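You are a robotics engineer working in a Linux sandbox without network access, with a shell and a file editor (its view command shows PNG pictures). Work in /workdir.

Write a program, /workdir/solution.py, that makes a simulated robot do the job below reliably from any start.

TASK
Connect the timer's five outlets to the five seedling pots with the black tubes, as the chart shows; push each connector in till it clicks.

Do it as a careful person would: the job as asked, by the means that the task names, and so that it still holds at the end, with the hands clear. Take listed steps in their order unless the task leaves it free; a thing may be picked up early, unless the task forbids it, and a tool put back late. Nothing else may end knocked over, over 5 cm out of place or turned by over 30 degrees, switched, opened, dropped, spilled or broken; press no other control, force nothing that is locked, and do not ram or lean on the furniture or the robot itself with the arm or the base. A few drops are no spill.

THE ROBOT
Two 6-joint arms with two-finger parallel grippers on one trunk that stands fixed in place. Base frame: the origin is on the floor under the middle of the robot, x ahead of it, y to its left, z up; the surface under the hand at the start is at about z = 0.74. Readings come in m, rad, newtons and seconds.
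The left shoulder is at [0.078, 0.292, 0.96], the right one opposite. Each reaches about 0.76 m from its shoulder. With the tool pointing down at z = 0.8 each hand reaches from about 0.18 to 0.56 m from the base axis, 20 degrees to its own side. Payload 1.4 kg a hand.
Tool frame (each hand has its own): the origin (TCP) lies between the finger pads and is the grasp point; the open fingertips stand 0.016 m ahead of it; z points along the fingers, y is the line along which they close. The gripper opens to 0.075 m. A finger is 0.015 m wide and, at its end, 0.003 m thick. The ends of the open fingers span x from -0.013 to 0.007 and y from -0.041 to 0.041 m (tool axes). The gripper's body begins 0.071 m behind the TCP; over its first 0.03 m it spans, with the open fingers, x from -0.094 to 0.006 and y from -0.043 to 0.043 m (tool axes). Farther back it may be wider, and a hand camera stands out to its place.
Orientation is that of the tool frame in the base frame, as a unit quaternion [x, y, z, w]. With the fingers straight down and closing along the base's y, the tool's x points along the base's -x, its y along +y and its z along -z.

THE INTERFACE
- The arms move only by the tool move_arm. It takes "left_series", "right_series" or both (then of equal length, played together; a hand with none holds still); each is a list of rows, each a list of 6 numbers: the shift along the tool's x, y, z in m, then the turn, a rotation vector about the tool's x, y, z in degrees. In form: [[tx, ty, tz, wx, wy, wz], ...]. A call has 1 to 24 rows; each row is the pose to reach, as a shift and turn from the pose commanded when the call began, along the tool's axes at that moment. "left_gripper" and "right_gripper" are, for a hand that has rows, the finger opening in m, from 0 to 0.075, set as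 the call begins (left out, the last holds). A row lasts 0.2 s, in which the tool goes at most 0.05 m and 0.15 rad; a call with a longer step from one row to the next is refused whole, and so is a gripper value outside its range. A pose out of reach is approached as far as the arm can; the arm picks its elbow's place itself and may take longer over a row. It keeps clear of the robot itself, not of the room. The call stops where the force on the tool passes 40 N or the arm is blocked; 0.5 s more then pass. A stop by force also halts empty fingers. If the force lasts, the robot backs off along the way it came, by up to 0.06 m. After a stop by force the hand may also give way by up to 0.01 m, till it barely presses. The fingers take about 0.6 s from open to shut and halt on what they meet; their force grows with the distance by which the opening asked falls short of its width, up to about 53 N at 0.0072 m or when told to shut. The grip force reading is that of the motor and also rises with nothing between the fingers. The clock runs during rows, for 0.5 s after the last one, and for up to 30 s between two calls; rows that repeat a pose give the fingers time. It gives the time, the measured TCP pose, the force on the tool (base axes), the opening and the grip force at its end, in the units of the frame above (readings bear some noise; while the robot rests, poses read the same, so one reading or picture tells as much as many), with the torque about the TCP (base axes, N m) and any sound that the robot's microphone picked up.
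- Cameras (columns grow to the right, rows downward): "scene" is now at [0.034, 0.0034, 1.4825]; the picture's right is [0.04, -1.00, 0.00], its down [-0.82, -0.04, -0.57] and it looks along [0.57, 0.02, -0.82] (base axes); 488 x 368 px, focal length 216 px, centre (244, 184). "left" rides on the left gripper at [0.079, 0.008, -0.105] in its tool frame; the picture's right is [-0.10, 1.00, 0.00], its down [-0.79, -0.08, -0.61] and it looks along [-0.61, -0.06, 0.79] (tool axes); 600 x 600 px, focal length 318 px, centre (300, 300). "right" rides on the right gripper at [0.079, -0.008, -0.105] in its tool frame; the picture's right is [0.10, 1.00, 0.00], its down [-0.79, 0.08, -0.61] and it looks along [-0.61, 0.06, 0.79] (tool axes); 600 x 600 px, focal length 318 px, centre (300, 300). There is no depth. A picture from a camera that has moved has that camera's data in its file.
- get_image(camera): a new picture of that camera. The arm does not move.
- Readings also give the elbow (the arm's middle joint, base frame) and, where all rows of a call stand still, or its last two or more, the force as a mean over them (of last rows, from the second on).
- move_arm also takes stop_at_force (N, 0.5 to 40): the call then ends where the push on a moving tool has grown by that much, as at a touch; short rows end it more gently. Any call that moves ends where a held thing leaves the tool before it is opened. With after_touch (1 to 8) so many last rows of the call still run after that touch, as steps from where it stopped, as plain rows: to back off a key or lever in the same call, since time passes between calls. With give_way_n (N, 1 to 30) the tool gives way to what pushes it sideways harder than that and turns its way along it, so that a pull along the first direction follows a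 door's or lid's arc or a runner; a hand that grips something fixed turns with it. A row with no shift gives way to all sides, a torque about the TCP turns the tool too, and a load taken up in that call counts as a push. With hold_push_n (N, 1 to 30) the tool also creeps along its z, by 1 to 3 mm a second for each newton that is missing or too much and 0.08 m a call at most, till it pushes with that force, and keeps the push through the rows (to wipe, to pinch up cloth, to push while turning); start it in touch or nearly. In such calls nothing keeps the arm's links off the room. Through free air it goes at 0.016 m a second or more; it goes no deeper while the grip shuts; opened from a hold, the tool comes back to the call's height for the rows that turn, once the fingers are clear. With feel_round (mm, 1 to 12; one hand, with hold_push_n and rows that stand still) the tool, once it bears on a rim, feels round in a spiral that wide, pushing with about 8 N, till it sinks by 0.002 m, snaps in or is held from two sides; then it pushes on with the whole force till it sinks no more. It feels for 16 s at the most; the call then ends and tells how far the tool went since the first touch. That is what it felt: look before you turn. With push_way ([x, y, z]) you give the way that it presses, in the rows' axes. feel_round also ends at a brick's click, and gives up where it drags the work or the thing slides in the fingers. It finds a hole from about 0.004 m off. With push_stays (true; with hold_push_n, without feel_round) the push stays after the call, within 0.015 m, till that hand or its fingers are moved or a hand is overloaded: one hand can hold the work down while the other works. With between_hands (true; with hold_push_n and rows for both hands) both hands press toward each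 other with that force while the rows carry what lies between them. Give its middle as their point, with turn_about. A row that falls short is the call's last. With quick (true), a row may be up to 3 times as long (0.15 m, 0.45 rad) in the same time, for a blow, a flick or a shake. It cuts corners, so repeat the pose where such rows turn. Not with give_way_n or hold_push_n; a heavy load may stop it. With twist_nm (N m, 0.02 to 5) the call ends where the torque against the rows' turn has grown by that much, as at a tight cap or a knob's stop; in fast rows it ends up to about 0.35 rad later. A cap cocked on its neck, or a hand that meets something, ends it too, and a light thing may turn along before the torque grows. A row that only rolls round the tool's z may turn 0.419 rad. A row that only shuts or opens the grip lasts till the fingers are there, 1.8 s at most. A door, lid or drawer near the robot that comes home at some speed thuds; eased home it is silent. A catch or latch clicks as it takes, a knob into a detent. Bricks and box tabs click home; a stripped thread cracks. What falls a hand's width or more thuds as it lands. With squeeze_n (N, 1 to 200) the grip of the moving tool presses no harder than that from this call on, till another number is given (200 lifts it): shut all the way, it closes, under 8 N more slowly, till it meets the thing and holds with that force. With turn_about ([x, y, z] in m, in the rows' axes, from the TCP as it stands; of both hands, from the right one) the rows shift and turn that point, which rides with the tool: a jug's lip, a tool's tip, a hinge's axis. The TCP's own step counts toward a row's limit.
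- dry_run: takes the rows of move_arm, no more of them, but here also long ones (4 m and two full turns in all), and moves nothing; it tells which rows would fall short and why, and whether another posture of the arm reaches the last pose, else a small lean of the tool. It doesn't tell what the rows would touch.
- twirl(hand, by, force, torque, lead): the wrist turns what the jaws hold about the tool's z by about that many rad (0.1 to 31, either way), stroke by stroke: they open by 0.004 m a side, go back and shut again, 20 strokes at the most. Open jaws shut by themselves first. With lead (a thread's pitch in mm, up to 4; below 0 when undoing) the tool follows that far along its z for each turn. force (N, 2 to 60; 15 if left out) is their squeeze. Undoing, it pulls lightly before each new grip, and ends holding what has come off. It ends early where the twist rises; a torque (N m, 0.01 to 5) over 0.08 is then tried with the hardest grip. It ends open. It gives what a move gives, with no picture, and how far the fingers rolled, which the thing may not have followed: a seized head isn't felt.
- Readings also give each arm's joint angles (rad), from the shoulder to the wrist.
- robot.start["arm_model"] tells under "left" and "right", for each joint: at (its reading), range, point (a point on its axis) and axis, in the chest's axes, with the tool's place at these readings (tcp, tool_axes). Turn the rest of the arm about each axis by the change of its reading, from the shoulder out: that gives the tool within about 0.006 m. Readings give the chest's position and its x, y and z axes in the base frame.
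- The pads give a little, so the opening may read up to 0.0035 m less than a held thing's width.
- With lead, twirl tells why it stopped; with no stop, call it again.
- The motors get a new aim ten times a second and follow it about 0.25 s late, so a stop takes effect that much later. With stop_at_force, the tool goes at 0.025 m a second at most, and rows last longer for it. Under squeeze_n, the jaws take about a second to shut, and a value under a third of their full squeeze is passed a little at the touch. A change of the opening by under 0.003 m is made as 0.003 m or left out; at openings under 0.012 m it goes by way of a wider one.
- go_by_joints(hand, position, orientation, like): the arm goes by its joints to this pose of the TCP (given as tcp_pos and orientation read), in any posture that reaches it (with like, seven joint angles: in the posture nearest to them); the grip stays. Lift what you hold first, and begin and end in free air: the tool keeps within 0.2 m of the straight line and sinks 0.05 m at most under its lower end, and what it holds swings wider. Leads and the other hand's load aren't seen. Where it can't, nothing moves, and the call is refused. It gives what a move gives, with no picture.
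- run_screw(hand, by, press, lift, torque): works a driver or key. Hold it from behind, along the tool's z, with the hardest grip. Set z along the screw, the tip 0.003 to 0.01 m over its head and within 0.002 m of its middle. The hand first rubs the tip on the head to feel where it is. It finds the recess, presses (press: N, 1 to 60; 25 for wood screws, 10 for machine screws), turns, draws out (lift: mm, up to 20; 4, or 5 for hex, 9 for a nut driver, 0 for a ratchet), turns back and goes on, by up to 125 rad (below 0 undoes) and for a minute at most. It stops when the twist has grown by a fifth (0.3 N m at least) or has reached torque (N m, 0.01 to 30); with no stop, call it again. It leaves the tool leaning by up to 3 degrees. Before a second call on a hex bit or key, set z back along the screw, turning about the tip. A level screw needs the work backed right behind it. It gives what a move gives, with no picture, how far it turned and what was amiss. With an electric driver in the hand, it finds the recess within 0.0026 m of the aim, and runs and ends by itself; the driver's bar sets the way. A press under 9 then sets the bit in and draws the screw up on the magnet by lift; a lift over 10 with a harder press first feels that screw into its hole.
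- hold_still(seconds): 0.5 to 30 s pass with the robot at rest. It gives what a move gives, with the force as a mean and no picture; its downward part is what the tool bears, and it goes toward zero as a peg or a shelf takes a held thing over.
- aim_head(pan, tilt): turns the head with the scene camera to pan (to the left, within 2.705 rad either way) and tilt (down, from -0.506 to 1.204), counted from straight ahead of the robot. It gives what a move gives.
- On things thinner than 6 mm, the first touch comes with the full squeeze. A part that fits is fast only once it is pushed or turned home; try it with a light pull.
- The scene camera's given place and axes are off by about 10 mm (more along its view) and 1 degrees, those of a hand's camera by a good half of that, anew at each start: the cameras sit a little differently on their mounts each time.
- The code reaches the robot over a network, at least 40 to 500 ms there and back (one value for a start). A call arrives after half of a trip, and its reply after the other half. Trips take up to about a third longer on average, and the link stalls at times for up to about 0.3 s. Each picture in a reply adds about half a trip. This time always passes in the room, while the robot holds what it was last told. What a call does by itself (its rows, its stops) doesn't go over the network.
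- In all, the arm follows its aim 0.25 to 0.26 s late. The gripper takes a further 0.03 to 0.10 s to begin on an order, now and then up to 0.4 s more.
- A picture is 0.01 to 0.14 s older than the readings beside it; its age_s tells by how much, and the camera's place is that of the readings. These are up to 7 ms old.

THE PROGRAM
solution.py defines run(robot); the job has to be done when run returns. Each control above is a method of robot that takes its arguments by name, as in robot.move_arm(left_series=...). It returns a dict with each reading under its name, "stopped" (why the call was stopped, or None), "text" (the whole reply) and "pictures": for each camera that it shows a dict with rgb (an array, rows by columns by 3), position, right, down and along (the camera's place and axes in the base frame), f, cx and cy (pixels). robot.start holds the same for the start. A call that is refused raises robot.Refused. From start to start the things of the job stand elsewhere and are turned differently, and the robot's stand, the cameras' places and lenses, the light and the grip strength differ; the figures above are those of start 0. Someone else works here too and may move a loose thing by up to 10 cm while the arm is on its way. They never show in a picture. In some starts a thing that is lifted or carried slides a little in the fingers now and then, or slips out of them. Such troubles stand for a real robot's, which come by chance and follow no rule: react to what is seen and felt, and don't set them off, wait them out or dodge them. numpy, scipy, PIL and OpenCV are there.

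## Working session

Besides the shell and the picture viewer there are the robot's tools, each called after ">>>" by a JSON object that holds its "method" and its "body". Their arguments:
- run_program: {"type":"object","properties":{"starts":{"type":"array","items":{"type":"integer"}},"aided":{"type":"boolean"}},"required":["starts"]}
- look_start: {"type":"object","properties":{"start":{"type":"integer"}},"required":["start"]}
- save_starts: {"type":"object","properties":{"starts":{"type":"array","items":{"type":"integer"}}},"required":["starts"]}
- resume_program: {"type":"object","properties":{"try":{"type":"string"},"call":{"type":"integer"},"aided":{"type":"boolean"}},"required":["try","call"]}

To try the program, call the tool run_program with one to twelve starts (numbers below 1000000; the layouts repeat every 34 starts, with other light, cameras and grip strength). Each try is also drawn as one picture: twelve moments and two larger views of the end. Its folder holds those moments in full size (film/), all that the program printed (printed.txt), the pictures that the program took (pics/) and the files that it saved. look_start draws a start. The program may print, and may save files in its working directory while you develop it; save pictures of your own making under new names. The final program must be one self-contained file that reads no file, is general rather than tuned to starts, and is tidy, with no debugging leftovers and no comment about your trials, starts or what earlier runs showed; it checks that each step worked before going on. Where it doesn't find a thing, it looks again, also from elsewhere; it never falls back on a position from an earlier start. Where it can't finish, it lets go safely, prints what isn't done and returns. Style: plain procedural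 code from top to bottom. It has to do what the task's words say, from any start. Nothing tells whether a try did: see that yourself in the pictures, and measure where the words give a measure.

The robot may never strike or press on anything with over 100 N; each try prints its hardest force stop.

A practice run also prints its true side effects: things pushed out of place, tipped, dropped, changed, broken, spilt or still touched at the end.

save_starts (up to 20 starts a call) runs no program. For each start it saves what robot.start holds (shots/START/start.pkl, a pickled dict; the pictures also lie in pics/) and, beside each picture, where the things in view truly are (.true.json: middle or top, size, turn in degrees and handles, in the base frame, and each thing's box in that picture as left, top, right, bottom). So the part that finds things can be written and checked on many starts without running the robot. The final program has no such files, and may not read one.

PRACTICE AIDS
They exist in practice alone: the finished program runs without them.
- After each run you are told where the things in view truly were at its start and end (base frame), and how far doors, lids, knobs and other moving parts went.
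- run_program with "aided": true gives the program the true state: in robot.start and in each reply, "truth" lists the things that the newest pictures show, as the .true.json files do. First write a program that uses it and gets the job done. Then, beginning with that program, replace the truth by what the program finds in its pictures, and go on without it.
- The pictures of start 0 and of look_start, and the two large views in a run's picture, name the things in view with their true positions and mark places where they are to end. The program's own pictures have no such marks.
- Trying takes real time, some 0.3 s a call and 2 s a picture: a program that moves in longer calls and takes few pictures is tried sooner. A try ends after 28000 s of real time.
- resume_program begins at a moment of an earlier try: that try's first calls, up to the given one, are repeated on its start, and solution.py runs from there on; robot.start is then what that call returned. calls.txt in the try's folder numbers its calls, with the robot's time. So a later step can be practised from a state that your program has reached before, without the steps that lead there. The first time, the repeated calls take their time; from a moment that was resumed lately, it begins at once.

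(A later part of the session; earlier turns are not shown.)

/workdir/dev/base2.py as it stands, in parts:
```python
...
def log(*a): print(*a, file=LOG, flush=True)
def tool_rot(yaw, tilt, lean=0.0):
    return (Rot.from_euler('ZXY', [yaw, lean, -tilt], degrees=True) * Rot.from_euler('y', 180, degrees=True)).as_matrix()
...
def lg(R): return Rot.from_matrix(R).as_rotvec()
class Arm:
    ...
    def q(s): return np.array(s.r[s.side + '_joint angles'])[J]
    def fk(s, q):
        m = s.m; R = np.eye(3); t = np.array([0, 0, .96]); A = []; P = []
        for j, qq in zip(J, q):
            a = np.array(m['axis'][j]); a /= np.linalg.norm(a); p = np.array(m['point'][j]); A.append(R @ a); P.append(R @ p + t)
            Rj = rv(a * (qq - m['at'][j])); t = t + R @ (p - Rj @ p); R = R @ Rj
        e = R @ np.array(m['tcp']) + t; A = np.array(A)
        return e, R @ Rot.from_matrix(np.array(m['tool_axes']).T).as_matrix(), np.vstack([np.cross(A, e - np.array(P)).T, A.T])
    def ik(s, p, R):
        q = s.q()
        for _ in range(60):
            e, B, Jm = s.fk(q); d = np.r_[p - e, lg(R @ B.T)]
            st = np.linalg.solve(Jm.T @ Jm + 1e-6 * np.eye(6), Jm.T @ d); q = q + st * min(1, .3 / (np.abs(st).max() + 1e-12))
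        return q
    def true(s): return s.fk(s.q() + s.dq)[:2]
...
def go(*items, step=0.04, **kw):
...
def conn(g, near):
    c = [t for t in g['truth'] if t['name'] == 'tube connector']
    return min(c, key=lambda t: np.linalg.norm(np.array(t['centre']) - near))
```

View /workdir/start0/pics/000_scene.png

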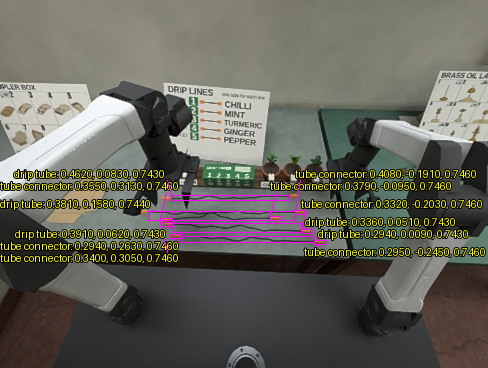

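View /workdir/tmp/scenes0.png

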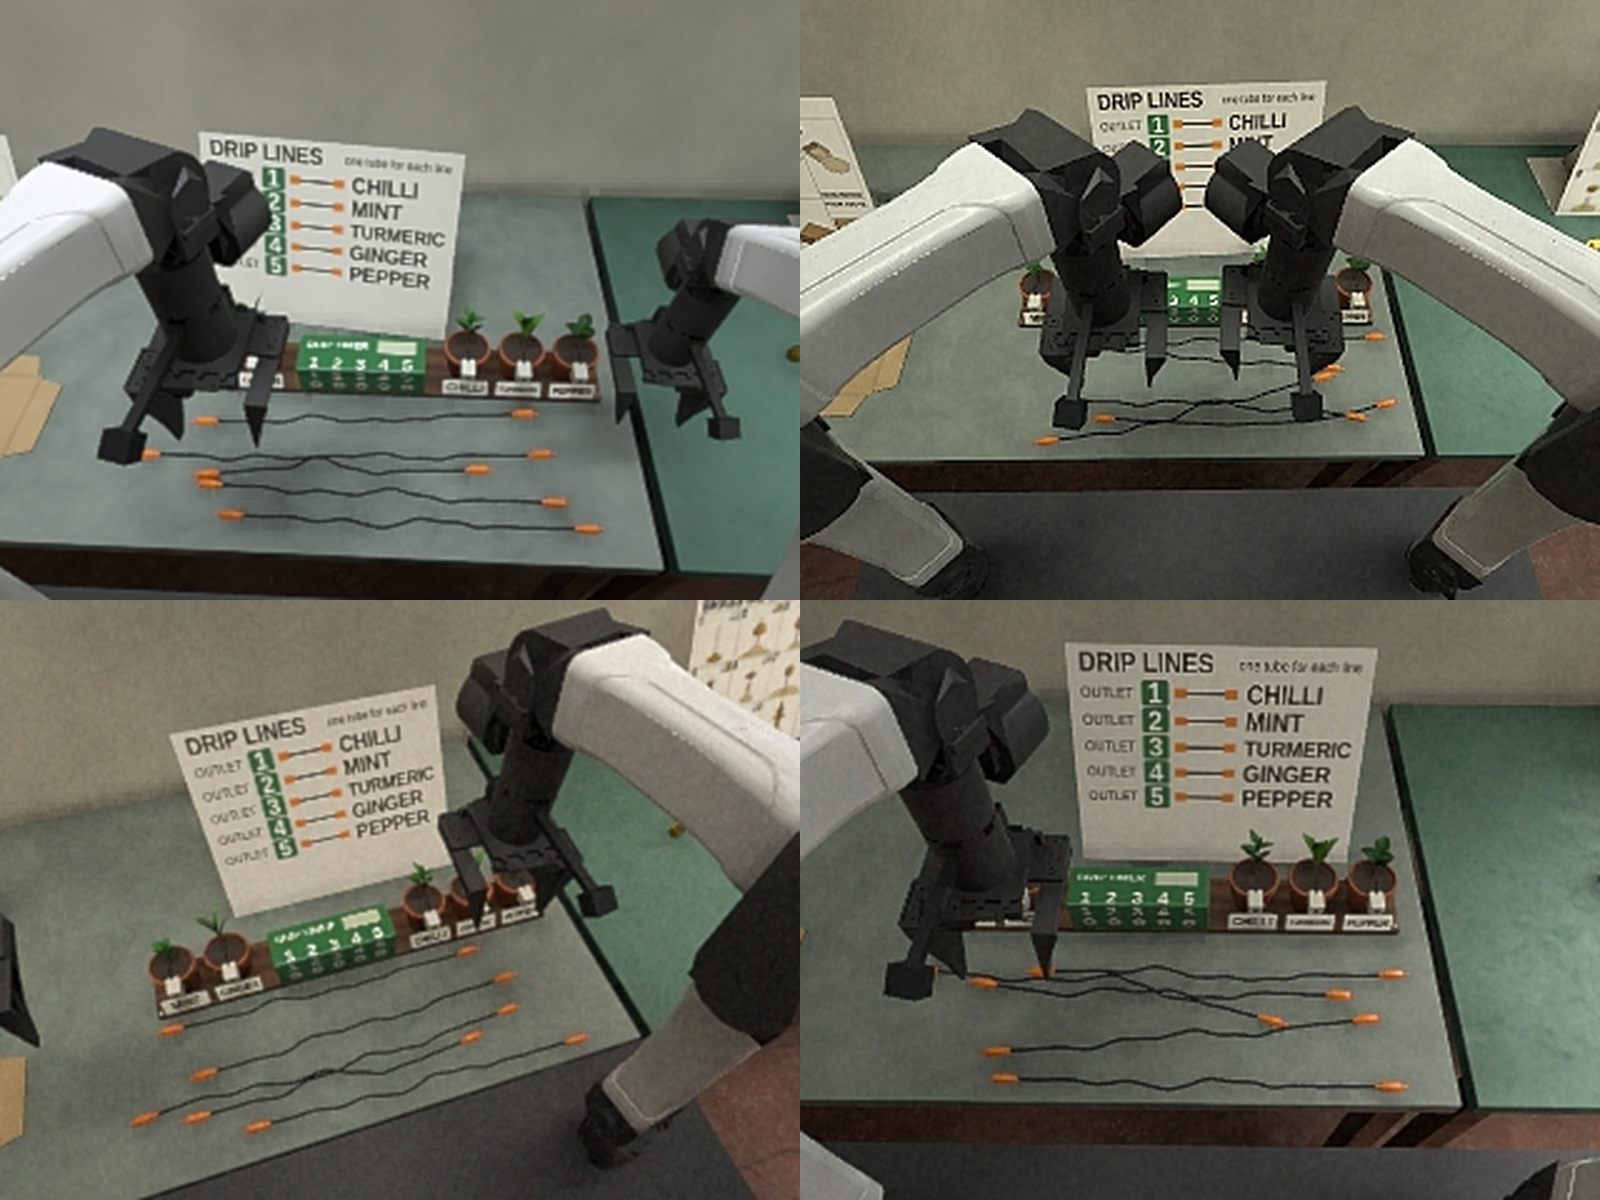

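```bash
cd /workdir; ls runs/008_start0 runs/008_start0/pics runs/005_start0/pics | head -100; python3 -c "
import pickle
s=pickle.load(open('shots/0/start.pkl','rb'))
print(s.keys())
print(s['arm_model']['left'])
print(s['text'][:1500])
"; cat shots/0/pics/*scene.true.json | head -60
```

```text
runs/005_start0/pics:
000_left.json
000_left.png
000_right.json
000_right.png
000_scene.json
000_scene.png
003_scene.json
003_scene.png
005_left.json
005_left.png
007_left.json
007_left.png
010_left.json
010_left.png
012_left.json
012_left.png
014_left.json
014_left.png
017_left.json
017_left.png
019_left.json
019_left.png
021_left.json
021_left.png
024_left.json
024_left.png
026_left.json
026_left.png
028_left.json
028_left.png
031_left.json
031_left.png
033_left.json
033_left.png
035_left.json
035_left.png
038_left.json
038_left.png
040_left.json
040_left.png
042_left.json
042_left.png
045_left.json
045_left.png
047_left.json
047_left.png
049_left.json
049_left.png
052_left.json
052_left.png
054_left.json
054_left.png
056_left.json
056_left.png
060_right.json
060_right.png
062_right.json
062_right.png
065_right.json
065_right.png
067_right.json
067_right.png
069_right.json
069_right.png
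071_right.json
071_right.png
074_right.json
074_right.png
076_right.json
076_right.png
079_right.json
079_right.png
081_right.json
081_right.png
083_right.json
083_right.png
086_right.json
086_right.png
088_right.json
088_right.png
090_right.json
090_right.png
093_right.json
093_right.png
095_right.json
095_right.png
097_right.json
097_right.png
100_right.json
100_right.png
102_right.json
102_right.png
104_right.json
104_right.png
107_right.json
107_right.png
109_right.json
109_right.png
111_right.json
dict_keys(['stopped', 'text', 'time_s', 'left_tcp_pos', 'left_orientation', 'left_wrist_force', 'left_moment', 'left_opening', 'left_finger_force', 'left_joint angles', 'left_elbow', 'right_tcp_pos', 'right_orientation', 'right_wrist_force', 'right_moment', 'right_opening', 'right_finger_force', 'right_joint angles', 'right_elbow', 'chest position', 'chest axes', 'head pan, tilt', 'pictures', 'arm_model'])
{'at': [0.39863, 0.03875, 0.0, 1.59506, 1.49383, 1.57935, 0.39584], 'range': [[-2.58309, 3.01942], [-1.53589, 2.05949], [0.0, 0.0], [0.03491, 3.05433], [-1.53589, 1.53589], [0.03491, 3.10669], [-2.05949, 2.05949]], 'point': [[0.06, 0.3, -0.0409], [0.0784, 0.2922, 0.0], [0.0784, 0.2922, 0.0], [0.0879, 0.2882, 0.2638], [0.3167, 0.1919, 0.3083], [0.354, 0.1762, 0.2348], [0.3182, 0.1916, 0.199]], 'axis': [[0.0, 0.0, -1.0], [0.3881, 0.9216, 0.0], [0.0, 0.0, 0.0], [0.3881, 0.9216, 0.0], [0.3881, 0.9216, 0.0], [0.9215, -0.3881, 0.0139], [-0.0162, -0.0025, 0.9999]], 'slides': [False, False, False, False, False, False, False], 'tcp': [0.2763, 0.192, 0.0673], 'tool_axes': [[-0.9999, 0.0028, -0.0162], [0.0028, 1.0, 0.0025], [0.0162, 0.0025, -0.9999]]}
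time_s: 0.0
left_tcp_pos: [0.2764, 0.1921, 1.0272]
left_orientation: [0.002, 1.0, 0.001, 0.008]
left_wrist_force: [-0.2, 0.2, -0.2]
left_moment: [0.01, 0.01, 0.01]
left_opening: 0.075
left_finger_force: 0.0
left_joint angles: [0.398, 0.038, 0.0, 1.595, 1.494, 1.58, 0.396]
left_elbow: [0.088, 0.288, 1.224]
right_tcp_pos: [0.3986, -0.3006, 0.8848]
right_orientation: [-0.006, 1.0, -0.005, 0.004]
right_wrist_force: [1.0, 0.3, 0.9]
right_moment: [-0.04, 0.0, 0.01]
right_opening: 0.075
right_finger_force: 0.0
right_joint angles: [0.005, 0.464, 0.0, 1.63, 1.038, 1.581, -0.009]
right_elbow: [0.1979, -0.2991, 1.1961]
chest position: [-0.0001, -0.0001, 0.96]
chest axes: [[1.0, 0.0, 0.0], [0.0, 1.0, 0.0], [0.0, 0.0, 1.0]]
head pan, tilt: [0.044, 0.969]
{"time_s": 0.0, "things": [{"name": "drip tube", "centre": [0.294, 0.009, 0.743], "corners": [[0.295, -0.225, 0.746], [0.295, -0.225, 0.746], [0.294, 0.243, 0.746], [0.294, 0.243, 0.746]], "top_z": 0.746, "box": [181, 236, 314, 242]}, {"name": "tube connector", "centre": [0.294, 0.263, 0.746], "size": [0.014, 0.012, 0.042], "yaw": 0.0, "tilt": 90, "foot_top_z": [0.74, 0.752], "box": [170, 234, 182, 238]}, {"name": "tube connector", "centre": [0.295, -0.245, 0.746], "size": [0.014, 0.012, 0.042], "yaw": -180.0, "tilt": 90, "foot_top_z": [0.74, 0.752], "box": [314, 240, 326, 244]}, {"name": "drip tube", "centre": [0.336, 0.051, 0.743], "corners": [[0.332, -0.183, 0.746], [0.332, -0.183, 0.746], [0.34, 0.285, 0.746], [0.34, 0.285, 0.746]], "top_z": 0.746, "box": [173, 223, 301, 232]}, {"name": "tube connector", "centre": [0.34, 0.305, 0.746], "size": [0.014, 0.012, 0.042], "yaw": -1.0, "tilt": 90, "foot_top_z": [0.74, 0.752], "box": [161, 222, 173, 226]}, {"name": "tube connector", "centre": [0.332, -0.203, 0.746], "size": [0.014, 0.012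, 0.042], "yaw": 179.0, "tilt": 90, "foot_top_z": [0.74, 0.752], "box": [301, 229, 312, 233]}, {"name": "drip tube", "centre": [0.381, 0.158, 0.744], "corners": [[0.378, -0.075, 0.746], [0.385, 0.391, 0.746], [0.385, 0.391, 0.746], [0.378, -0.075, 0.746]], "top_z": 0.747, "box": [148, 211, 270, 220]}, {"name": "tube connector", "centre": [0.384, 0.411, 0.746], "size": [0.014, 0.012, 0.042], "yaw": 2.0, "tilt": 90, "foot_top_z": [0.74, 0.752]}, {"name": "tube connector", "centre": [0.379, -0.095, 0.746], "size": [0.014, 0.012, 0.042], "yaw": -177.0, "tilt": 90, "foot_top_z": [0.74, 0.752], "box": [270, 216, 282, 220]}, {"name": "drip tube", "centre": [0.391, 0.062, 0.743], "corners": [[0.407, -0.171, 0.746], [0.407, -0.171, 0.746], [0.358, 0.293, 0.746], [0.358, 0.293, 0.746]], "top_z": 0.746, "box": [172, 211, 295, 220]}, {"name": "tube connector", "centre": [0.355, 0.313, 0.746], "size": [0.014, 0.012, 0.042], "yaw": 10.0, "tilt": 90, "foot_top_z": [0.74, 0.752], "box": [160, 218, 172, 222]}, {"name": "tube connector", "centre": [0.408, -0.191, 0.746], "size": [0.014, 0.012, 0.042], "yaw": -177.0, "tilt": 90, "foot_top_z": [0.74, 0.752], "box": [295, 210, 306, 214]}, {"name": "drip tube", "centre": [0.462, 0.083, 0.743], "corners": [[0.478, -0.151, 0.746], [0.478, -0.151, 0.746], [0.446, 0.316, 0.746], [0.446, 0.316, 0.746]], "top_z": 0.746, "box": [171, 195, 289, 200]}, {"name": "tube connector", "centre": [0.445, 0.336, 0.746], "size": [0.014, 0.012, 0.042], "yaw": 4.0, "tilt": 90, "foot_top_z": [0.74, 0.752]}, {"name": "tube connector", "centre": [0.48, -0.171, 0.746], "size": [0.014, 0.012, 0.042], "yaw": -176.0, "tilt": 90, "foot_top_z": [0.74, 0.752]}]}
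```

```bash
cd /workdir; python3 -c "
import pickle,numpy as np,cv2
o=pickle.load(open('runs/007_start0/out.pkl','rb'))
print([(x[0],x[1]) for x in o])
o8=pickle.load(open('runs/008_start0/out.pkl','rb'))
print([(x[0],x[1]) for x in o8])
ims=[x[2]['rgb'][::-1,::-1] for x in o if x[1]!='scene'][:6]
while len(ims)<6: ims.append(o8[0][2]['rgb'][::-1,::-1])
cv2.imwrite('tmp/a.png',np.vstack([np.hstack(ims[:3]),np.hstack(ims[3:])])[...,::-1])
"
```

```text
[('app', 'right'), ('app', 'right'), ('app', 'right'), ('shut', 'right'), ('up', 'right'), ('front', 'right'), ('front', 'scene'), ('near', 'right'), ('pushed', 'right'), ('open', 'right'), ('away', 'right'), ('end', 'scene')]
[('near', 'right'), ('push', 'right'), ('push', 'right'), ('push', 'right'), ('push', 'right'), ('push', 'right'), ('push', 'right'), ('push', 'right'), ('push', 'right'), ('push', 'right'), ('push', 'right'), ('push', 'right'), ('open', 'right'), ('away', 'right')]
```

View /workdir/tmp/a.png

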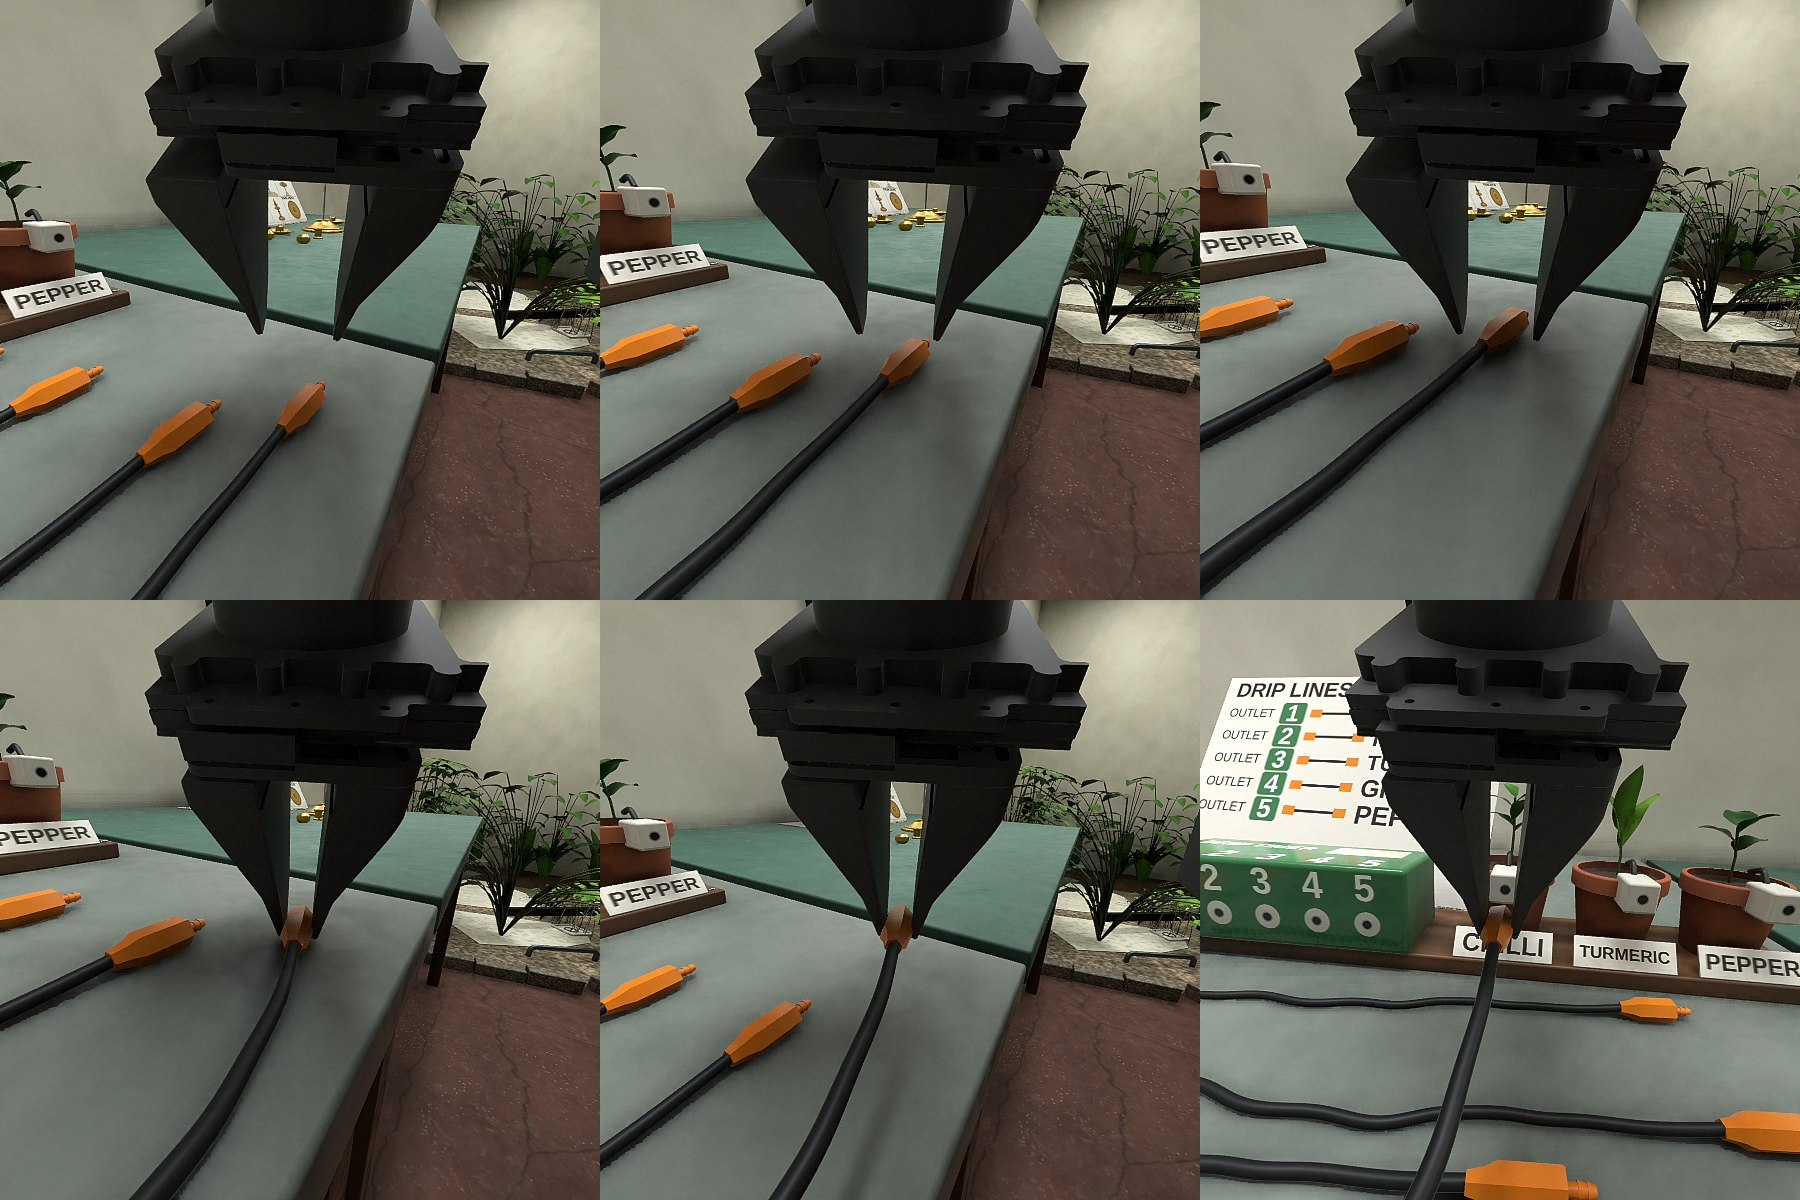

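```bash
cd /workdir; cat runs/008_start0/log.txt | cut -c1-260 | grep -v "^right" ; python3 -c "
import pickle
o8=pickle.load(open('runs/008_start0/out.pkl','rb'))
x=o8[0]; print({k:v for k,v in x[2].items() if k!='rgb'}); print({k:v for k,v in x[3].items() if k not in('text','truth')})
"
cat dev/base2.py > solution.py; cat >> solution.py <<'E'
K = np.array([80, 80, 80, 10, 10, 10.])
def run(robot):
    r = robot.hold_still(seconds=0.5); robot.start.update(r)
    R = Arm(robot, 'right', [-0.96, 0.95, -0.56, 1.6, -1.16, 0.36])
    R0 = tool_rot(0, 33); S = np.array([0.504, -0.0764, 0.8071]); off = R0 @ [-0.0011, 0.0011, 0.0097]
    def tip():
        e, B = R.true(); e = e + (np.array(R.r['right_tcp_pos']) - R.fk(R.q())[0])
        return e + B @ R0.T @ (off + [0.023, 0, 0]) - S
    for dy, dz in ((0, 0), (2, 0), (-2, 0), (0, 2), (0, -2), (3.5, 0), (-3.5, 0), (0, 3.5), (0, -3.5), (0, 6)):
        t = np.array([-3, dy, dz]) / 1000
        for k in range(7):
            d = t - tip()
            if k and np.linalg.norm(d[1:]) < 0.0006 and abs(d[0]) < 0.002: break
            go((R, R.p + d * 0.9, R.R, None))
        log('T', dy, dz, 'steps', k, tip() * 1000)
        q0 = R.ik(R.p, R.R); Jm = R.fk(R.q())[2]; p0, B0 = R.p, R.R
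        for F, x in ((1, 0.004), (3, 0.005), (6, .006), (9, .007)):
            qc = R.ik(p0 + [x, 0, 0], B0) + Jm[:3].T @ [F, 0, 0] / K
            r = go((R,) + R.fk(qc)[:2] + (None,), step=0.02)
            log('T   F', F, tip() * 1000, r['right_wrist_force'], r.get('heard'))
        g = robot.get_image(camera='right'); c = conn(g, S); log('T   truth', c['centre'], c['yaw'], c['tilt'])
        go((R, p0 - [0.012, 0, 0], B0, None), step=0.02); log('T   back', tip() * 1000)
E
```

```text
/workdir/runs/008_start0 True ['stopped', 'text', 'time_s', 'left_tcp_pos', 'left_orientation', 'left_wrist_force', 'left_moment', 'left_opening', 'left_finger_force', 'left_joint angles', 'left_elbow', 'right_tcp_pos', 'right_orientation', 'right_wrist_force'
{'name': 'tube connector', 'centre': [0.477, -0.076, 0.808], 'size': [0.014, 0.012, 0.042], 'yaw': -90.0, 'tilt': 90, 'foot_top_z': [0.801, 0.816]}
F 0 [0.48, -0.075, 0.808] -90.0 90 dq [ 3.1647  2.6396 -4.253   7.9638  6.2693  5.4362] lag [-3.1647 -2.6396  4.253  -7.9638 -6.2693 -5.4362] []
F 1.5 [0.483, -0.075, 0.808] -90.0 90 dq [ 1.8527 -0.5187  0.591   1.2366  8.0554  8.8022] lag [ -6.1463  -1.6643  -6.1968 -29.7057   3.1115  -8.8793] []
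F 3 [0.484, -0.075, 0.808] -90.0 90 dq [ 1.2869  1.0101 -5.0967 12.0244  7.236  11.0218] lag [ -9.875   -5.3819  -6.1051 -69.0442  15.0019 -11.176 ] []
F 6 [0.485, -0.075, 0.808] -90.0 90 dq [ 0.4967  0.2646 -7.4152 14.4     9.8232 11.1245] lag [ -17.6737   -9.0141  -14.9778 -128.5205   34.5572  -11.4326] []
F 9 [0.486, -0.075, 0.808] -90.0 90 dq [-0.2982  2.5124 -9.7168 12.7633 10.4085 12.2223] lag [ -25.4685  -15.6454  -23.8568 -184.0645   56.0196  -12.6844] []
F 12 [0.487, -0.075, 0.808] -90.0 90 dq [-2.098  -0.2466 -7.0012  7.1143 11.9917 11.3154] lag [ -32.2594  -17.2757  -37.7416 -235.6757   76.3896  -11.9312] []
F 16 [0.492, -0.075, 0.808] -90.0 91 dq [ -5.9025   3.9875  -7.2684 -10.547   14.5729   7.4039] lag [ -39.9098  -27.366   -52.3585 -294.4132  103.0173   -8.2244] ['heard: snap']
F 20 [0.492, -0.075, 0.808] -90.0 90 dq [-4.7118  3.2148 -6.5181  5.7792 -5.8478  8.4876] lag [ -52.5565  -32.457   -67.9767 -387.2426  152.5223   -9.5127] ['stops so far: 1', 'stopped in row 4 (right hand): the arm was blocked; the commanded pose is now the m
F 25 [0.492, -0.075, 0.808] -90.0 90 dq [-10.7118 -10.7852  21.4819 -29.2208 -20.8478   8.4876] lag [ -60.8736  -25.7675 -114.6004 -447.6085  204.191    -9.769 ] ['stops so far: 2', 'stopped in row 18 (right hand): the arm was blocked; the commanded pose is no
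F 10 [0.492, -0.075, 0.808] -90.0 91 dq [ -6.7118  -9.7852  21.4819 -40.2208   3.1522   1.4876] lag [ -21.9224   -4.8359  -58.7293 -150.5109   70.1851   -2.0002] ['stops so far: 2']
F 0 [0.492, -0.075, 0.808] -90.0 91 dq [  2.2882  -5.7852  16.4819 -27.2208   6.1522   3.4876] lag [ -2.2882   5.7852 -16.4819  27.2208  -6.1522  -3.4876] ['stops so far: 2']
{'name': 'tube connector', 'centre': [0.492, -0.075, 0.808], 'size': [0.014, 0.012, 0.042], 'yaw': -90.0, 'tilt': 91, 'foot_top_z': [0.8, 0.816]}
{'name': 'tube connector', 'centre': [0.492, -0.075, 0.808], 'size': [0.014, 0.012, 0.042], 'yaw': -90.0, 'tilt': 91, 'foot_top_z': [0.8, 0.816]}
{'position': array([ 0.3481, -0.0796,  0.8634]), 'right': array([-0.0903,  0.994 , -0.0621]), 'down': array([0.2907, 0.0859, 0.953 ]), 'along': array([ 0.9525,  0.068 , -0.2966]), 'f': 317.9, 'cx': 300.0, 'cy': 300.0, 'age_s': 0.11}
{'stopped': None, 'time_s': 35.5, 'left_tcp_pos': [0.2513, 0.497, 1.0], 'left_orientation': [-0.016, 0.999, 0.027, 0.016], 'left_wrist_force': [0.0, -0.6, -0.2], 'left_moment': [0.02, 0.05, -0.01], 'left_opening': 0.075, 'left_finger_force': 0.1, 'left_joint angles': [-0.688, 0.084, 0.0, 1.656, 1.342, 1.593, -0.656], 'left_elbow': [0.0921, 0.3268, 1.2232], 'right_tcp_pos': [0.4727, -0.0708, 0.8223], 'right_orientation': [-0.006, 0.954, -0.001, 0.301], 'right_wrist_force': [-0.4, 0.0, 0.6], 'right_moment': [-0.02, 0.04, 0.02], 'right_opening': 0.012, 'right_finger_force': 52.9, 'right_joint angles': [0.576, 0.595, 0.0, 1.761, 0.253, 1.888, 0.476], 'right_elbow': [0.2011, -0.208, 1.1789], "right joints allow a turn about the tool's z of": [1.571, -2.618], 'chest position': [-0.0001, -0.0001, 0.96], 'chest axes': [[1.0, 0.0, 0.0], [0.0, 1.0, 0.0], [0.0, 0.0, 1.0]], 'head pan, tilt': [0.044, 0.969]}
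```

>>> {"method": "resume_program", "body": {"try": "runs/007_start0", "call": 31, "aided": true}}

```text
start 0: the program ran to its end; ended at 154 s after 118 calls; force stops 0; side effects: drip tube1 b is still touched; picture: runs/009_start0/film.png
truly, at the start (base frame, m): drip tube middle [0.294, 0.009, 0.743]; tube connector middle [0.294, 0.263, 0.746], turned 0.0 degrees; tube connector middle [0.295, -0.245, 0.746], turned -180.0 degrees; drip tube middle [0.336, 0.051, 0.743]; tube connector middle [0.34, 0.305, 0.746], turned -1.0 degrees; tube connector middle [0.332, -0.203, 0.746], turned 179.0 degrees; drip tube middle [0.381, 0.158, 0.744]; tube connector middle [0.384, 0.411, 0.746], turned 2.0 degrees; tube connector middle [0.379, -0.095, 0.746], turned -177.0 degrees; drip tube middle [0.391, 0.062, 0.743]; tube connector middle [0.355, 0.313, 0.746], turned 10.0 degrees; tube connector middle [0.408, -0.191, 0.746], turned -177.0 degrees; drip tube middle [0.462, 0.083, 0.743]; tube connector middle [0.445, 0.336, 0.746], turned 4.0 degrees; tube connector middle [0.48, -0.171, 0.746], turned -176.0 degrees
truly, at the end (base frame, m): drip tube middle [0.309, 0.049, 0.763]; tube connector middle [0.302, 0.273, 0.746], turned -23.0 degrees; tube connector middle [0.47, -0.078, 0.814], turned -90.0 degrees; drip tube middle [0.336, 0.051, 0.743]; tube connector middle [0.34, 0.305, 0.746], turned -1.0 degrees; tube connector middle [0.332, -0.203, 0.746], turned 179.0 degrees; drip tube middle [0.381, 0.158, 0.744]; tube connector middle [0.384, 0.411, 0.746], turned 2.0 degrees; drip tube middle [0.391, 0.062, 0.743]; tube connector middle [0.355, 0.313, 0.746], turned 10.0 degrees; tube connector middle [0.408,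 -0.191, 0.746], turned -177.0 degrees; drip tube middle [0.462, 0.083, 0.743]; tube connector middle [0.445, 0.336, 0.746], turned 4.0 degrees; tube connector middle [0.48, -0.171, 0.746], turned -176.0 degrees; brown sampler box lid flap middle [0.445, 0.613, 0.741], turned to 0.0 degrees (shut 90.0, open 0.0); brown sampler box right lid wing middle [0.349, 0.711, 0.741], turned to 0.0 degrees (shut 90.0, open 0.0)
truly, parts that move: brown sampler box lid flap turns from 90 (shut) to 0 (open) degrees: 0 at the start, 0 to 0 on the way, 0 at the end; brown sampler box right lid wing turns from 90 (shut) to 0 (open) degrees: 0 at the start, 0 to 0 on the way, 0 at the end
```

```bash
cd /workdir; grep "^T" runs/009_start0/log.txt | cut -c1-200; grep "^right" runs/009_start0/log.txt | cut -c1-60 | head -60
```

```text
T 0 0 steps 4 [-2.2578  0.1074  0.0145]
T   F 1 [ 1.0078 -1.9186 -0.9202] [-3.5, -1.5, -0.2] None
T   F 3 [ 3.9622 -0.8675  0.7569] [-5.0, -0.6, 0.4] None
T   F 6 [ 6.1305 -1.2692  0.8611] [-9.6, -2.3, 0.1] None
T   F 9 [ 8.3724 -2.0501  1.5424] [-11.1, -1.7, -1.1] None
T   truth [0.486, -0.075, 0.808] -90.0 91
T   back [-13.2982   0.5251  -7.4379]
T 2 0 steps 6 [-2.996   1.7368 -1.3172]
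T   F 1 [ 1.4916 -2.7214 -1.1406] [-4.7, -1.7, -0.4] None
T   F 3 [ 2.1953 -3.1893 -0.9176] [-5.7, -1.8, 0.8] None
T   F 6 [ 3.2036 -3.8356 -0.2052] [-7.9, -1.1, 1.4] None
T   F 9 [ 4.0543 -4.1998 -0.2847] [-13.1, -1.8, -0.4] None
T   truth [0.482, -0.077, 0.807] -90.0 90
T   back [-15.0271  -2.3688 -15.6227]
T -2 0 steps 2 [-3.5732 -2.1674  0.3004]
T   F 1 [ 1.7783 -3.2854  5.3562] [-3.8, 0.1, -1.8] None
T   F 3 [ 2.6761 -3.9193  6.1559] [-5.8, -1.3, -0.6] None
T   F 6 [ 3.6838 -4.4892  6.6687] [-5.1, 1.3, -2.2] None
T   F 9 [ 4.1931 -4.897   7.2024] [-10.1, 0.2, -2.1] None
T   truth [0.482, -0.078, 0.813] -90.0 89
T   back [-10.3368  -3.3082   5.3176]
T 0 2 steps 4 [-1.9852 -0.0427  2.0049]
T   F 1 [2.0517 0.4744 2.5085] [-1.2, -1.0, -0.5] None
T   F 3 [ 3.1835 -0.8823  0.7073] [-3.6, -2.5, -0.5] None
T   F 6 [ 5.772  -1.31    1.1832] [-5.7, 0.1, -0.6] None
T   F 9 [ 8.4118 -1.9747  1.9663] [-9.1, 0.3, -1.5] None
T   truth [0.486, -0.075, 0.808] -90.0 90
T   back [-6.7593  3.7266 -1.8634]
T 0 -2 steps 6 [-2.5892  0.716  -0.6802]
T   F 1 [ 0.3137  0.0105 -4.212 ] [-2.0, -0.7, 0.7] None
T   F 3 [ 1.8513 -0.459  -3.6456] [-7.1, -3.0, -0.8] None
T   F 6 [ 2.9153 -1.2906 -3.2173] [-10.1, -1.6, -0.1] None
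T   F 9 [ 4.0336 -1.7799 -2.5607] [-12.9, -2.2, 1.1] None
T   truth [0.482, -0.075, 0.804] -90.0 91
T   back [-15.0427  -2.2694 -16.0462]
T 3.5 0 steps 6 [-4.1772  2.8723 -0.4363]
T   F 1 [1.4642 3.5399 1.1698] [-4.0, -1.1, -0.5] None
T   F 3 [2.382  3.1358 2.2853] [-5.8, -1.0, -0.1] None
T   F 6 [3.403  2.706  2.4434] [-9.2, -2.4, -1.3] None
T   F 9 [4.2227 2.086  2.8929] [-12.4, -1.6, -1.1] None
T   truth [0.482, -0.071, 0.809] -90.0 90
T   back [-14.4151   4.276  -11.2785]
T -3.5 0 steps 5 [-2.9124 -3.8969  0.1809]
T   F 1 [ 1.7842 -3.0077  3.0964] [-1.3, 0.4, -0.2] None
T   F 3 [ 2.2945 -3.4568  3.2258] [-4.4, -0.8, -0.7] None
T   F 6 [ 3.0955 -4.3394  3.5293] [-9.8, -1.6, -1.2] None
T   F 9 [ 4.245  -4.6953  3.7368] [-13.0, -1.2, 0.4] None
T   truth [0.482, -0.078, 0.81] -90.0 90
T   back [-13.6581  -2.7929  -6.607 ]
T 0 3.5 steps 6 [-4.3194 -0.6396  1.9496]
T   F 1 [ 0.2496 -0.9488  3.1847] [-1.9, -2.0, 0.5] None
T   F 3 [ 2.2188 -1.0067  3.9066] [-6.1, -1.8, 0.2] None
T   F 6 [ 3.347  -1.6637  4.6607] [-9.1, -0.9, 1.1] None
T   F 9 [ 3.9265 -2.3114  4.9106] [-12.4, -2.0, 0.3] None
T   truth [0.482, -0.075, 0.811] -90.0 91
T   back [-15.5733  -1.6457 -10.1993]
T 0 -3.5 steps 6 [-3.9551 -1.0102 -6.0054]
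T   F 1 [ 1.4803 -0.3136 -2.9993] [-4.9, -1.9, 0.5] None
T   F 3 [ 2.3037 -0.5788 -2.8642] [-6.9, -2.5, 0.8] None
T   F 6 [ 3.1656 -0.902  -2.2348] [-9.5, -0.4, 2.4] None
T   F 9 [ 4.0346 -1.7729 -1.8017] [-12.3, -2.1, 0.3] None
T   truth [0.482, -0.075, 0.804] -91.0 90
T   back [-11.7286  -1.72   -15.3861]
T 0 6 steps 6 [-1.945  -0.224   7.0805]
T   F 1 [ 1.9716 -0.5868 10.8655] [-1.5, -0.2, -1.0] None
T   F 3 [ 2.7525 -1.2969 10.9638] [-3.9, -0.6, 0.2] None
T   F 6 [ 3.5846 -1.7133 11.9367] [-9.1, -1.1, -0.7] None
T   F 9 [ 4.3288 -2.1749 12.7081] [-8.6, 0.8, -1.3] None
T   truth [0.482, -0.075, 0.819] -90.0 89
T   back [-11.6044  -0.2912   7.265 ]
right 32.6 true [ 0.4727 -0.0769  0.8166] F [-3.1, -1.9, -0.
right 33.6 true [ 0.4724 -0.0773  0.8153] F [-1.2, -0.9, -0.
right 34.5 true [ 0.4724 -0.0773  0.8153] F [-1.0, -1.6, 0.5
right 35.5 true [ 0.4722 -0.0774  0.8144] F [0.1, 0.6, 0.8] 
right 36.5 true [ 0.4763 -0.0791  0.814 ] F [-3.5, -1.5, -0.
right 37.5 true [ 0.4781 -0.0784  0.814 ] F [-5.0, -0.6, 0.4
right 38.7 true [ 0.481  -0.0784  0.8153] F [-9.6, -2.3, 0.1
right 40.0 true [ 0.4832 -0.0787  0.8158] F [-11.1, -1.7, -1
right 42.1 true [ 0.4614 -0.0766  0.807 ] F [1.8, 1.0, 0.3] 
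right 43.1 true [ 0.4663 -0.0763  0.8145] F [-0.5, -1.1, 0.6
right 44.1 true [ 0.4729 -0.0732  0.8198] F [-2.8, -0.6, -0.
right 45.1 true [ 0.4728 -0.0744  0.8177] F [1.4, 1.5, 0.2] 
right 46.0 true [ 0.4719 -0.0749  0.8156] F [-0.1, -0.4, 1.0
right 47.0 true [ 0.4713 -0.0753  0.813 ] F [-0.2, 0.3, 1.9]
right 48.0 true [ 0.4719 -0.0749  0.8136] F [-0.7, -0.3, -0.
right 49.0 true [ 0.4713 -0.0753  0.813 ] F [-0.1, -0.3, -0.
right 50.0 true [ 0.4763 -0.0797  0.8135] F [-4.7, -1.7, -0.
right 51.0 true [ 0.4771 -0.0803  0.8136] F [-5.7, -1.8, 0.8
right 52.2 true [ 0.4778 -0.0806  0.8143] F [-7.9, -1.1, 1.4
right 53.4 true [ 0.4786 -0.0815  0.8141] F [-13.1, -1.8, -0
right 55.7 true [ 0.4601 -0.0796  0.8001] F [1.6, 1.3, -1.0]
right 56.7 true [ 0.4669 -0.0782  0.8114] F [-1.5, -0.4, -1.
right 57.6 true [ 0.4716 -0.0792  0.8157] F [-1.2, 1.0, -1.1
right 58.7 true [ 0.4765 -0.0804  0.8199] F [-3.8, 0.1, -1.8
right 59.7 true [ 0.4774 -0.0811  0.8214] F [-5.8, -1.3, -0.
right 60.9 true [ 0.4787 -0.0813  0.822 ] F [-5.1, 1.3, -2.2
right 62.1 true [ 0.4795 -0.082   0.8221] F [-10.1, 0.2, -2.
right 64.3 true [ 0.4644 -0.08    0.8207] F [3.4, 1.2, -1.4]
right 65.3 true [ 0.468  -0.0777  0.8242] F [-3.0, -2.2, 0.2
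right 66.2 true [ 0.4691 -0.0781  0.8193] F [-2.0, -1.7, 0.6
right 67.2 true [ 0.4704 -0.0784  0.8167] F [-1.2, -1.7, -0.
right 68.2 true [ 0.4727 -0.077   0.817 ] F [-2.3, -0.9, -0.
right 69.2 true [ 0.4774 -0.0766  0.8181] F [-1.2, -1.0, -0.
right 70.2 true [ 0.4778 -0.0773  0.8159] F [-3.6, -2.5, -0.
right 71.4 true [ 0.4808 -0.0781  0.8165] F [-5.7, 0.1, -0.6
right 72.6 true [ 0.4832 -0.0786  0.8162] F [-9.1, 0.3, -1.5
right 74.9 true [ 0.4676 -0.0741  0.8126] F [0.5, -0.2, -0.2
right 75.8 true [ 0.4692 -0.0756  0.8136] F [2.6, 1.0, -0.3]
right 76.8 true [ 0.4697 -0.0772  0.8127] F [0.8, 0.5, -1.1]
right 77.8 true [ 0.4702 -0.0781  0.8127] F [-0.9, -0.4, -0.
right 78.8 true [ 0.4737 -0.0778  0.816 ] F [-1.1, 0.2, 0.4]
right 79.8 true [ 0.4738 -0.0769  0.8162] F [-1.1, -0.4, -0.
right 80.7 true [ 0.4731 -0.0762  0.8153] F [-2.6, -0.8, 0.7
right 81.7 true [ 0.4725 -0.0766  0.8136] F [0.3, 0.4, 1.0] 
right 82.7 true [ 0.4751 -0.0777  0.8103] F [-2.0, -0.7, 0.7
right 83.7 true [ 0.4766 -0.0777  0.8105] F [-7.1, -3.0, -0.
right 84.9 true [ 0.4774 -0.0782  0.811 ] F [-10.1, -1.6, -0
right 86.3 true [ 0.4784 -0.0791  0.8113] F [-12.9, -2.2, 1.
right 88.5 true [ 0.46   -0.0793  0.7993] F [0.8, 0.3, -1.1]
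right 89.5 true [ 0.4659 -0.0766  0.8121] F [-0.4, -0.3, -1.
right 90.5 true [ 0.4734 -0.0719  0.8215] F [-0.9, -2.1, -1.
right 91.4 true [ 0.4745 -0.0711  0.8216] F [0.8, 0.4, 0.8] 
right 92.4 true [ 0.4709 -0.0745  0.8149] F [0.3, -0.4, 0.4]
right 93.4 true [ 0.4709 -0.0746  0.8149] F [-0.2, 0.1, 0.5]
right 94.4 true [ 0.4709 -0.0746  0.8149] F [-1.5, -0.7, 0.0
right 95.3 true [ 0.4709 -0.0745  0.8149] F [-0.9, -0.9, 0.2
right 96.4 true [ 0.4763 -0.0734  0.8156] F [-4.0, -1.1, -0.
right 97.3 true [ 0.477  -0.0735  0.8167] F [-5.8, -1.0, -0.
right 98.5 true [ 0.478  -0.0743  0.817 ] F [-9.2, -2.4, -1.
right 99.8 true [ 0.4787 -0.0751  0.8171] F [-12.4, -1.6, -1
```

```bash
cd /workdir; cat dev/base2.py > solution.py; cat >> solution.py <<'E'
def run(robot):
    r = robot.hold_still(seconds=0.5); robot.start.update(r)
    R = Arm(robot, 'right', [-0.96, 0.95, -0.56, 1.6, -1.16, 0.36])
    go((R, R.p + [-0.04, 0, 0.03], R.R, None))
    q0 = R.ik(R.p, R.R); out = []
    def rowsq(qs):
        rows = []
        for q in qs:
            p, B = R.fk(q)[:2]
            rows.append([float(x) for x in np.r_[R.R.T @ (p - R.p), np.degrees(lg(R.R.T @ B))]])
        R.r = robot.move_arm(right_series=rows); R.p, R.R = p, B
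        return R.q()
    def rec(tag, qs):
        q = rowsq(qs); out.append((tag, qs[-1], q, R.r['right_tcp_pos'], R.r['time_s']))
        log('Q', tag, ((qs[-1] - q0) * 1000).round(0), ((q - qs[-1]) * 1000).round(0), ((np.array(R.r['right_tcp_pos']) - R.p) * 1000).round(1))
    s = np.array([1, 1, -1, 1, 1, 1.])
    for a in list(range(3, 46, 3)) + list(range(42, -20, -3)): rec('stair', [q0 + s * a / 1000])
    r = robot.hold_still(seconds=5); R.r = r; log('Q rest', ((R.q() - R.ik(R.p, R.R)) * 1000).round(0))
    for rep in range(2):
      for n in (2, 5, 10):
        for sg in (1, -1):
            rec('back', [q0 - sg * s * 0.05]); rec('ramp%d' % n, [q0 - sg * s * 0.05 * (1 - k / n) for k in range(1, n + 1)])
    for amp in ((30, 24, 19, 15, 12, 9, 6, 3, 0), (22, 18, 15, 12, 9, 6, 0)):
        for hold in (1, 2):
            for sg in (1, -1):
                rec('back', [q0 - sg * s * 0.05]); rec('dith%d' % hold, [q0 + sg * s * a / 1000 * (-1) ** k for k, a in enumerate(amp) for _ in range(hold)])
    pickle.dump(out, open('out.pkl', 'wb'))
E
```

```text
(no output)
```

>>> {"method": "resume_program", "body": {"try": "runs/007_start0", "call": 31}}

```text
start 0: the program ran to its end; ended at 143 s after 79 calls; force stops 0; side effects: drip tube1 b is still touched; picture: runs/010_start0/film.png
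truly, at the start (base frame, m): drip tube middle [0.294, 0.009, 0.743]; tube connector middle [0.294, 0.263, 0.746], turned 0.0 degrees; tube connector middle [0.295, -0.245, 0.746], turned -180.0 degrees; drip tube middle [0.336, 0.051, 0.743]; tube connector middle [0.34, 0.305, 0.746], turned -1.0 degrees; tube connector middle [0.332, -0.203, 0.746], turned 179.0 degrees; drip tube middle [0.381, 0.158, 0.744]; tube connector middle [0.384, 0.411, 0.746], turned 2.0 degrees; tube connector middle [0.379, -0.095, 0.746], turned -177.0 degrees; drip tube middle [0.391, 0.062, 0.743]; tube connector middle [0.355, 0.313, 0.746], turned 10.0 degrees; tube connector middle [0.408, -0.191, 0.746], turned -177.0 degrees; drip tube middle [0.462, 0.083, 0.743]; tube connector middle [0.445, 0.336, 0.746], turned 4.0 degrees; tube connector middle [0.48, -0.171, 0.746], turned -176.0 degrees
truly, at the end (base frame, m): drip tube middle [0.288, 0.052, 0.769]; tube connector middle [0.3, 0.275, 0.746], turned -23.0 degrees; tube connector middle [0.434, -0.08, 0.832], turned -90.0 degrees; drip tube middle [0.336, 0.051, 0.743]; tube connector middle [0.34, 0.305, 0.746], turned -1.0 degrees; tube connector middle [0.332, -0.203, 0.746], turned 179.0 degrees; drip tube middle [0.381, 0.158, 0.744]; tube connector middle [0.384, 0.411, 0.746], turned 2.0 degrees; tube connector middle [0.379, -0.095, 0.746], turned -177.0 degrees; drip tube middle [0.391, 0.062, 0.743]; tube connector middle [0.355, 0.313, 0.746], turned 10.0 degrees; tube connector middle [0.408, -0.191, 0.746], turned -177.0 degrees; drip tube middle [0.462, 0.083, 0.743]; tube connector middle [0.445, 0.336, 0.746], turned 4.0 degrees; tube connector middle [0.48, -0.171, 0.746], turned -176.0 degrees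; brown sampler box lid flap middle [0.445, 0.613, 0.741], turned to 0.0 degrees (shut 90.0, open 0.0)
truly, parts that move: brown sampler box lid flap turns from 90 (shut) to 0 (open) degrees: 0 at the start, 0 to 0 on the way, 0 at the end; brown sampler box right lid wing turns from 90 (shut) to 0 (open) degrees: 0 at the start, 0 to 0 on the way, 0 at the end
```

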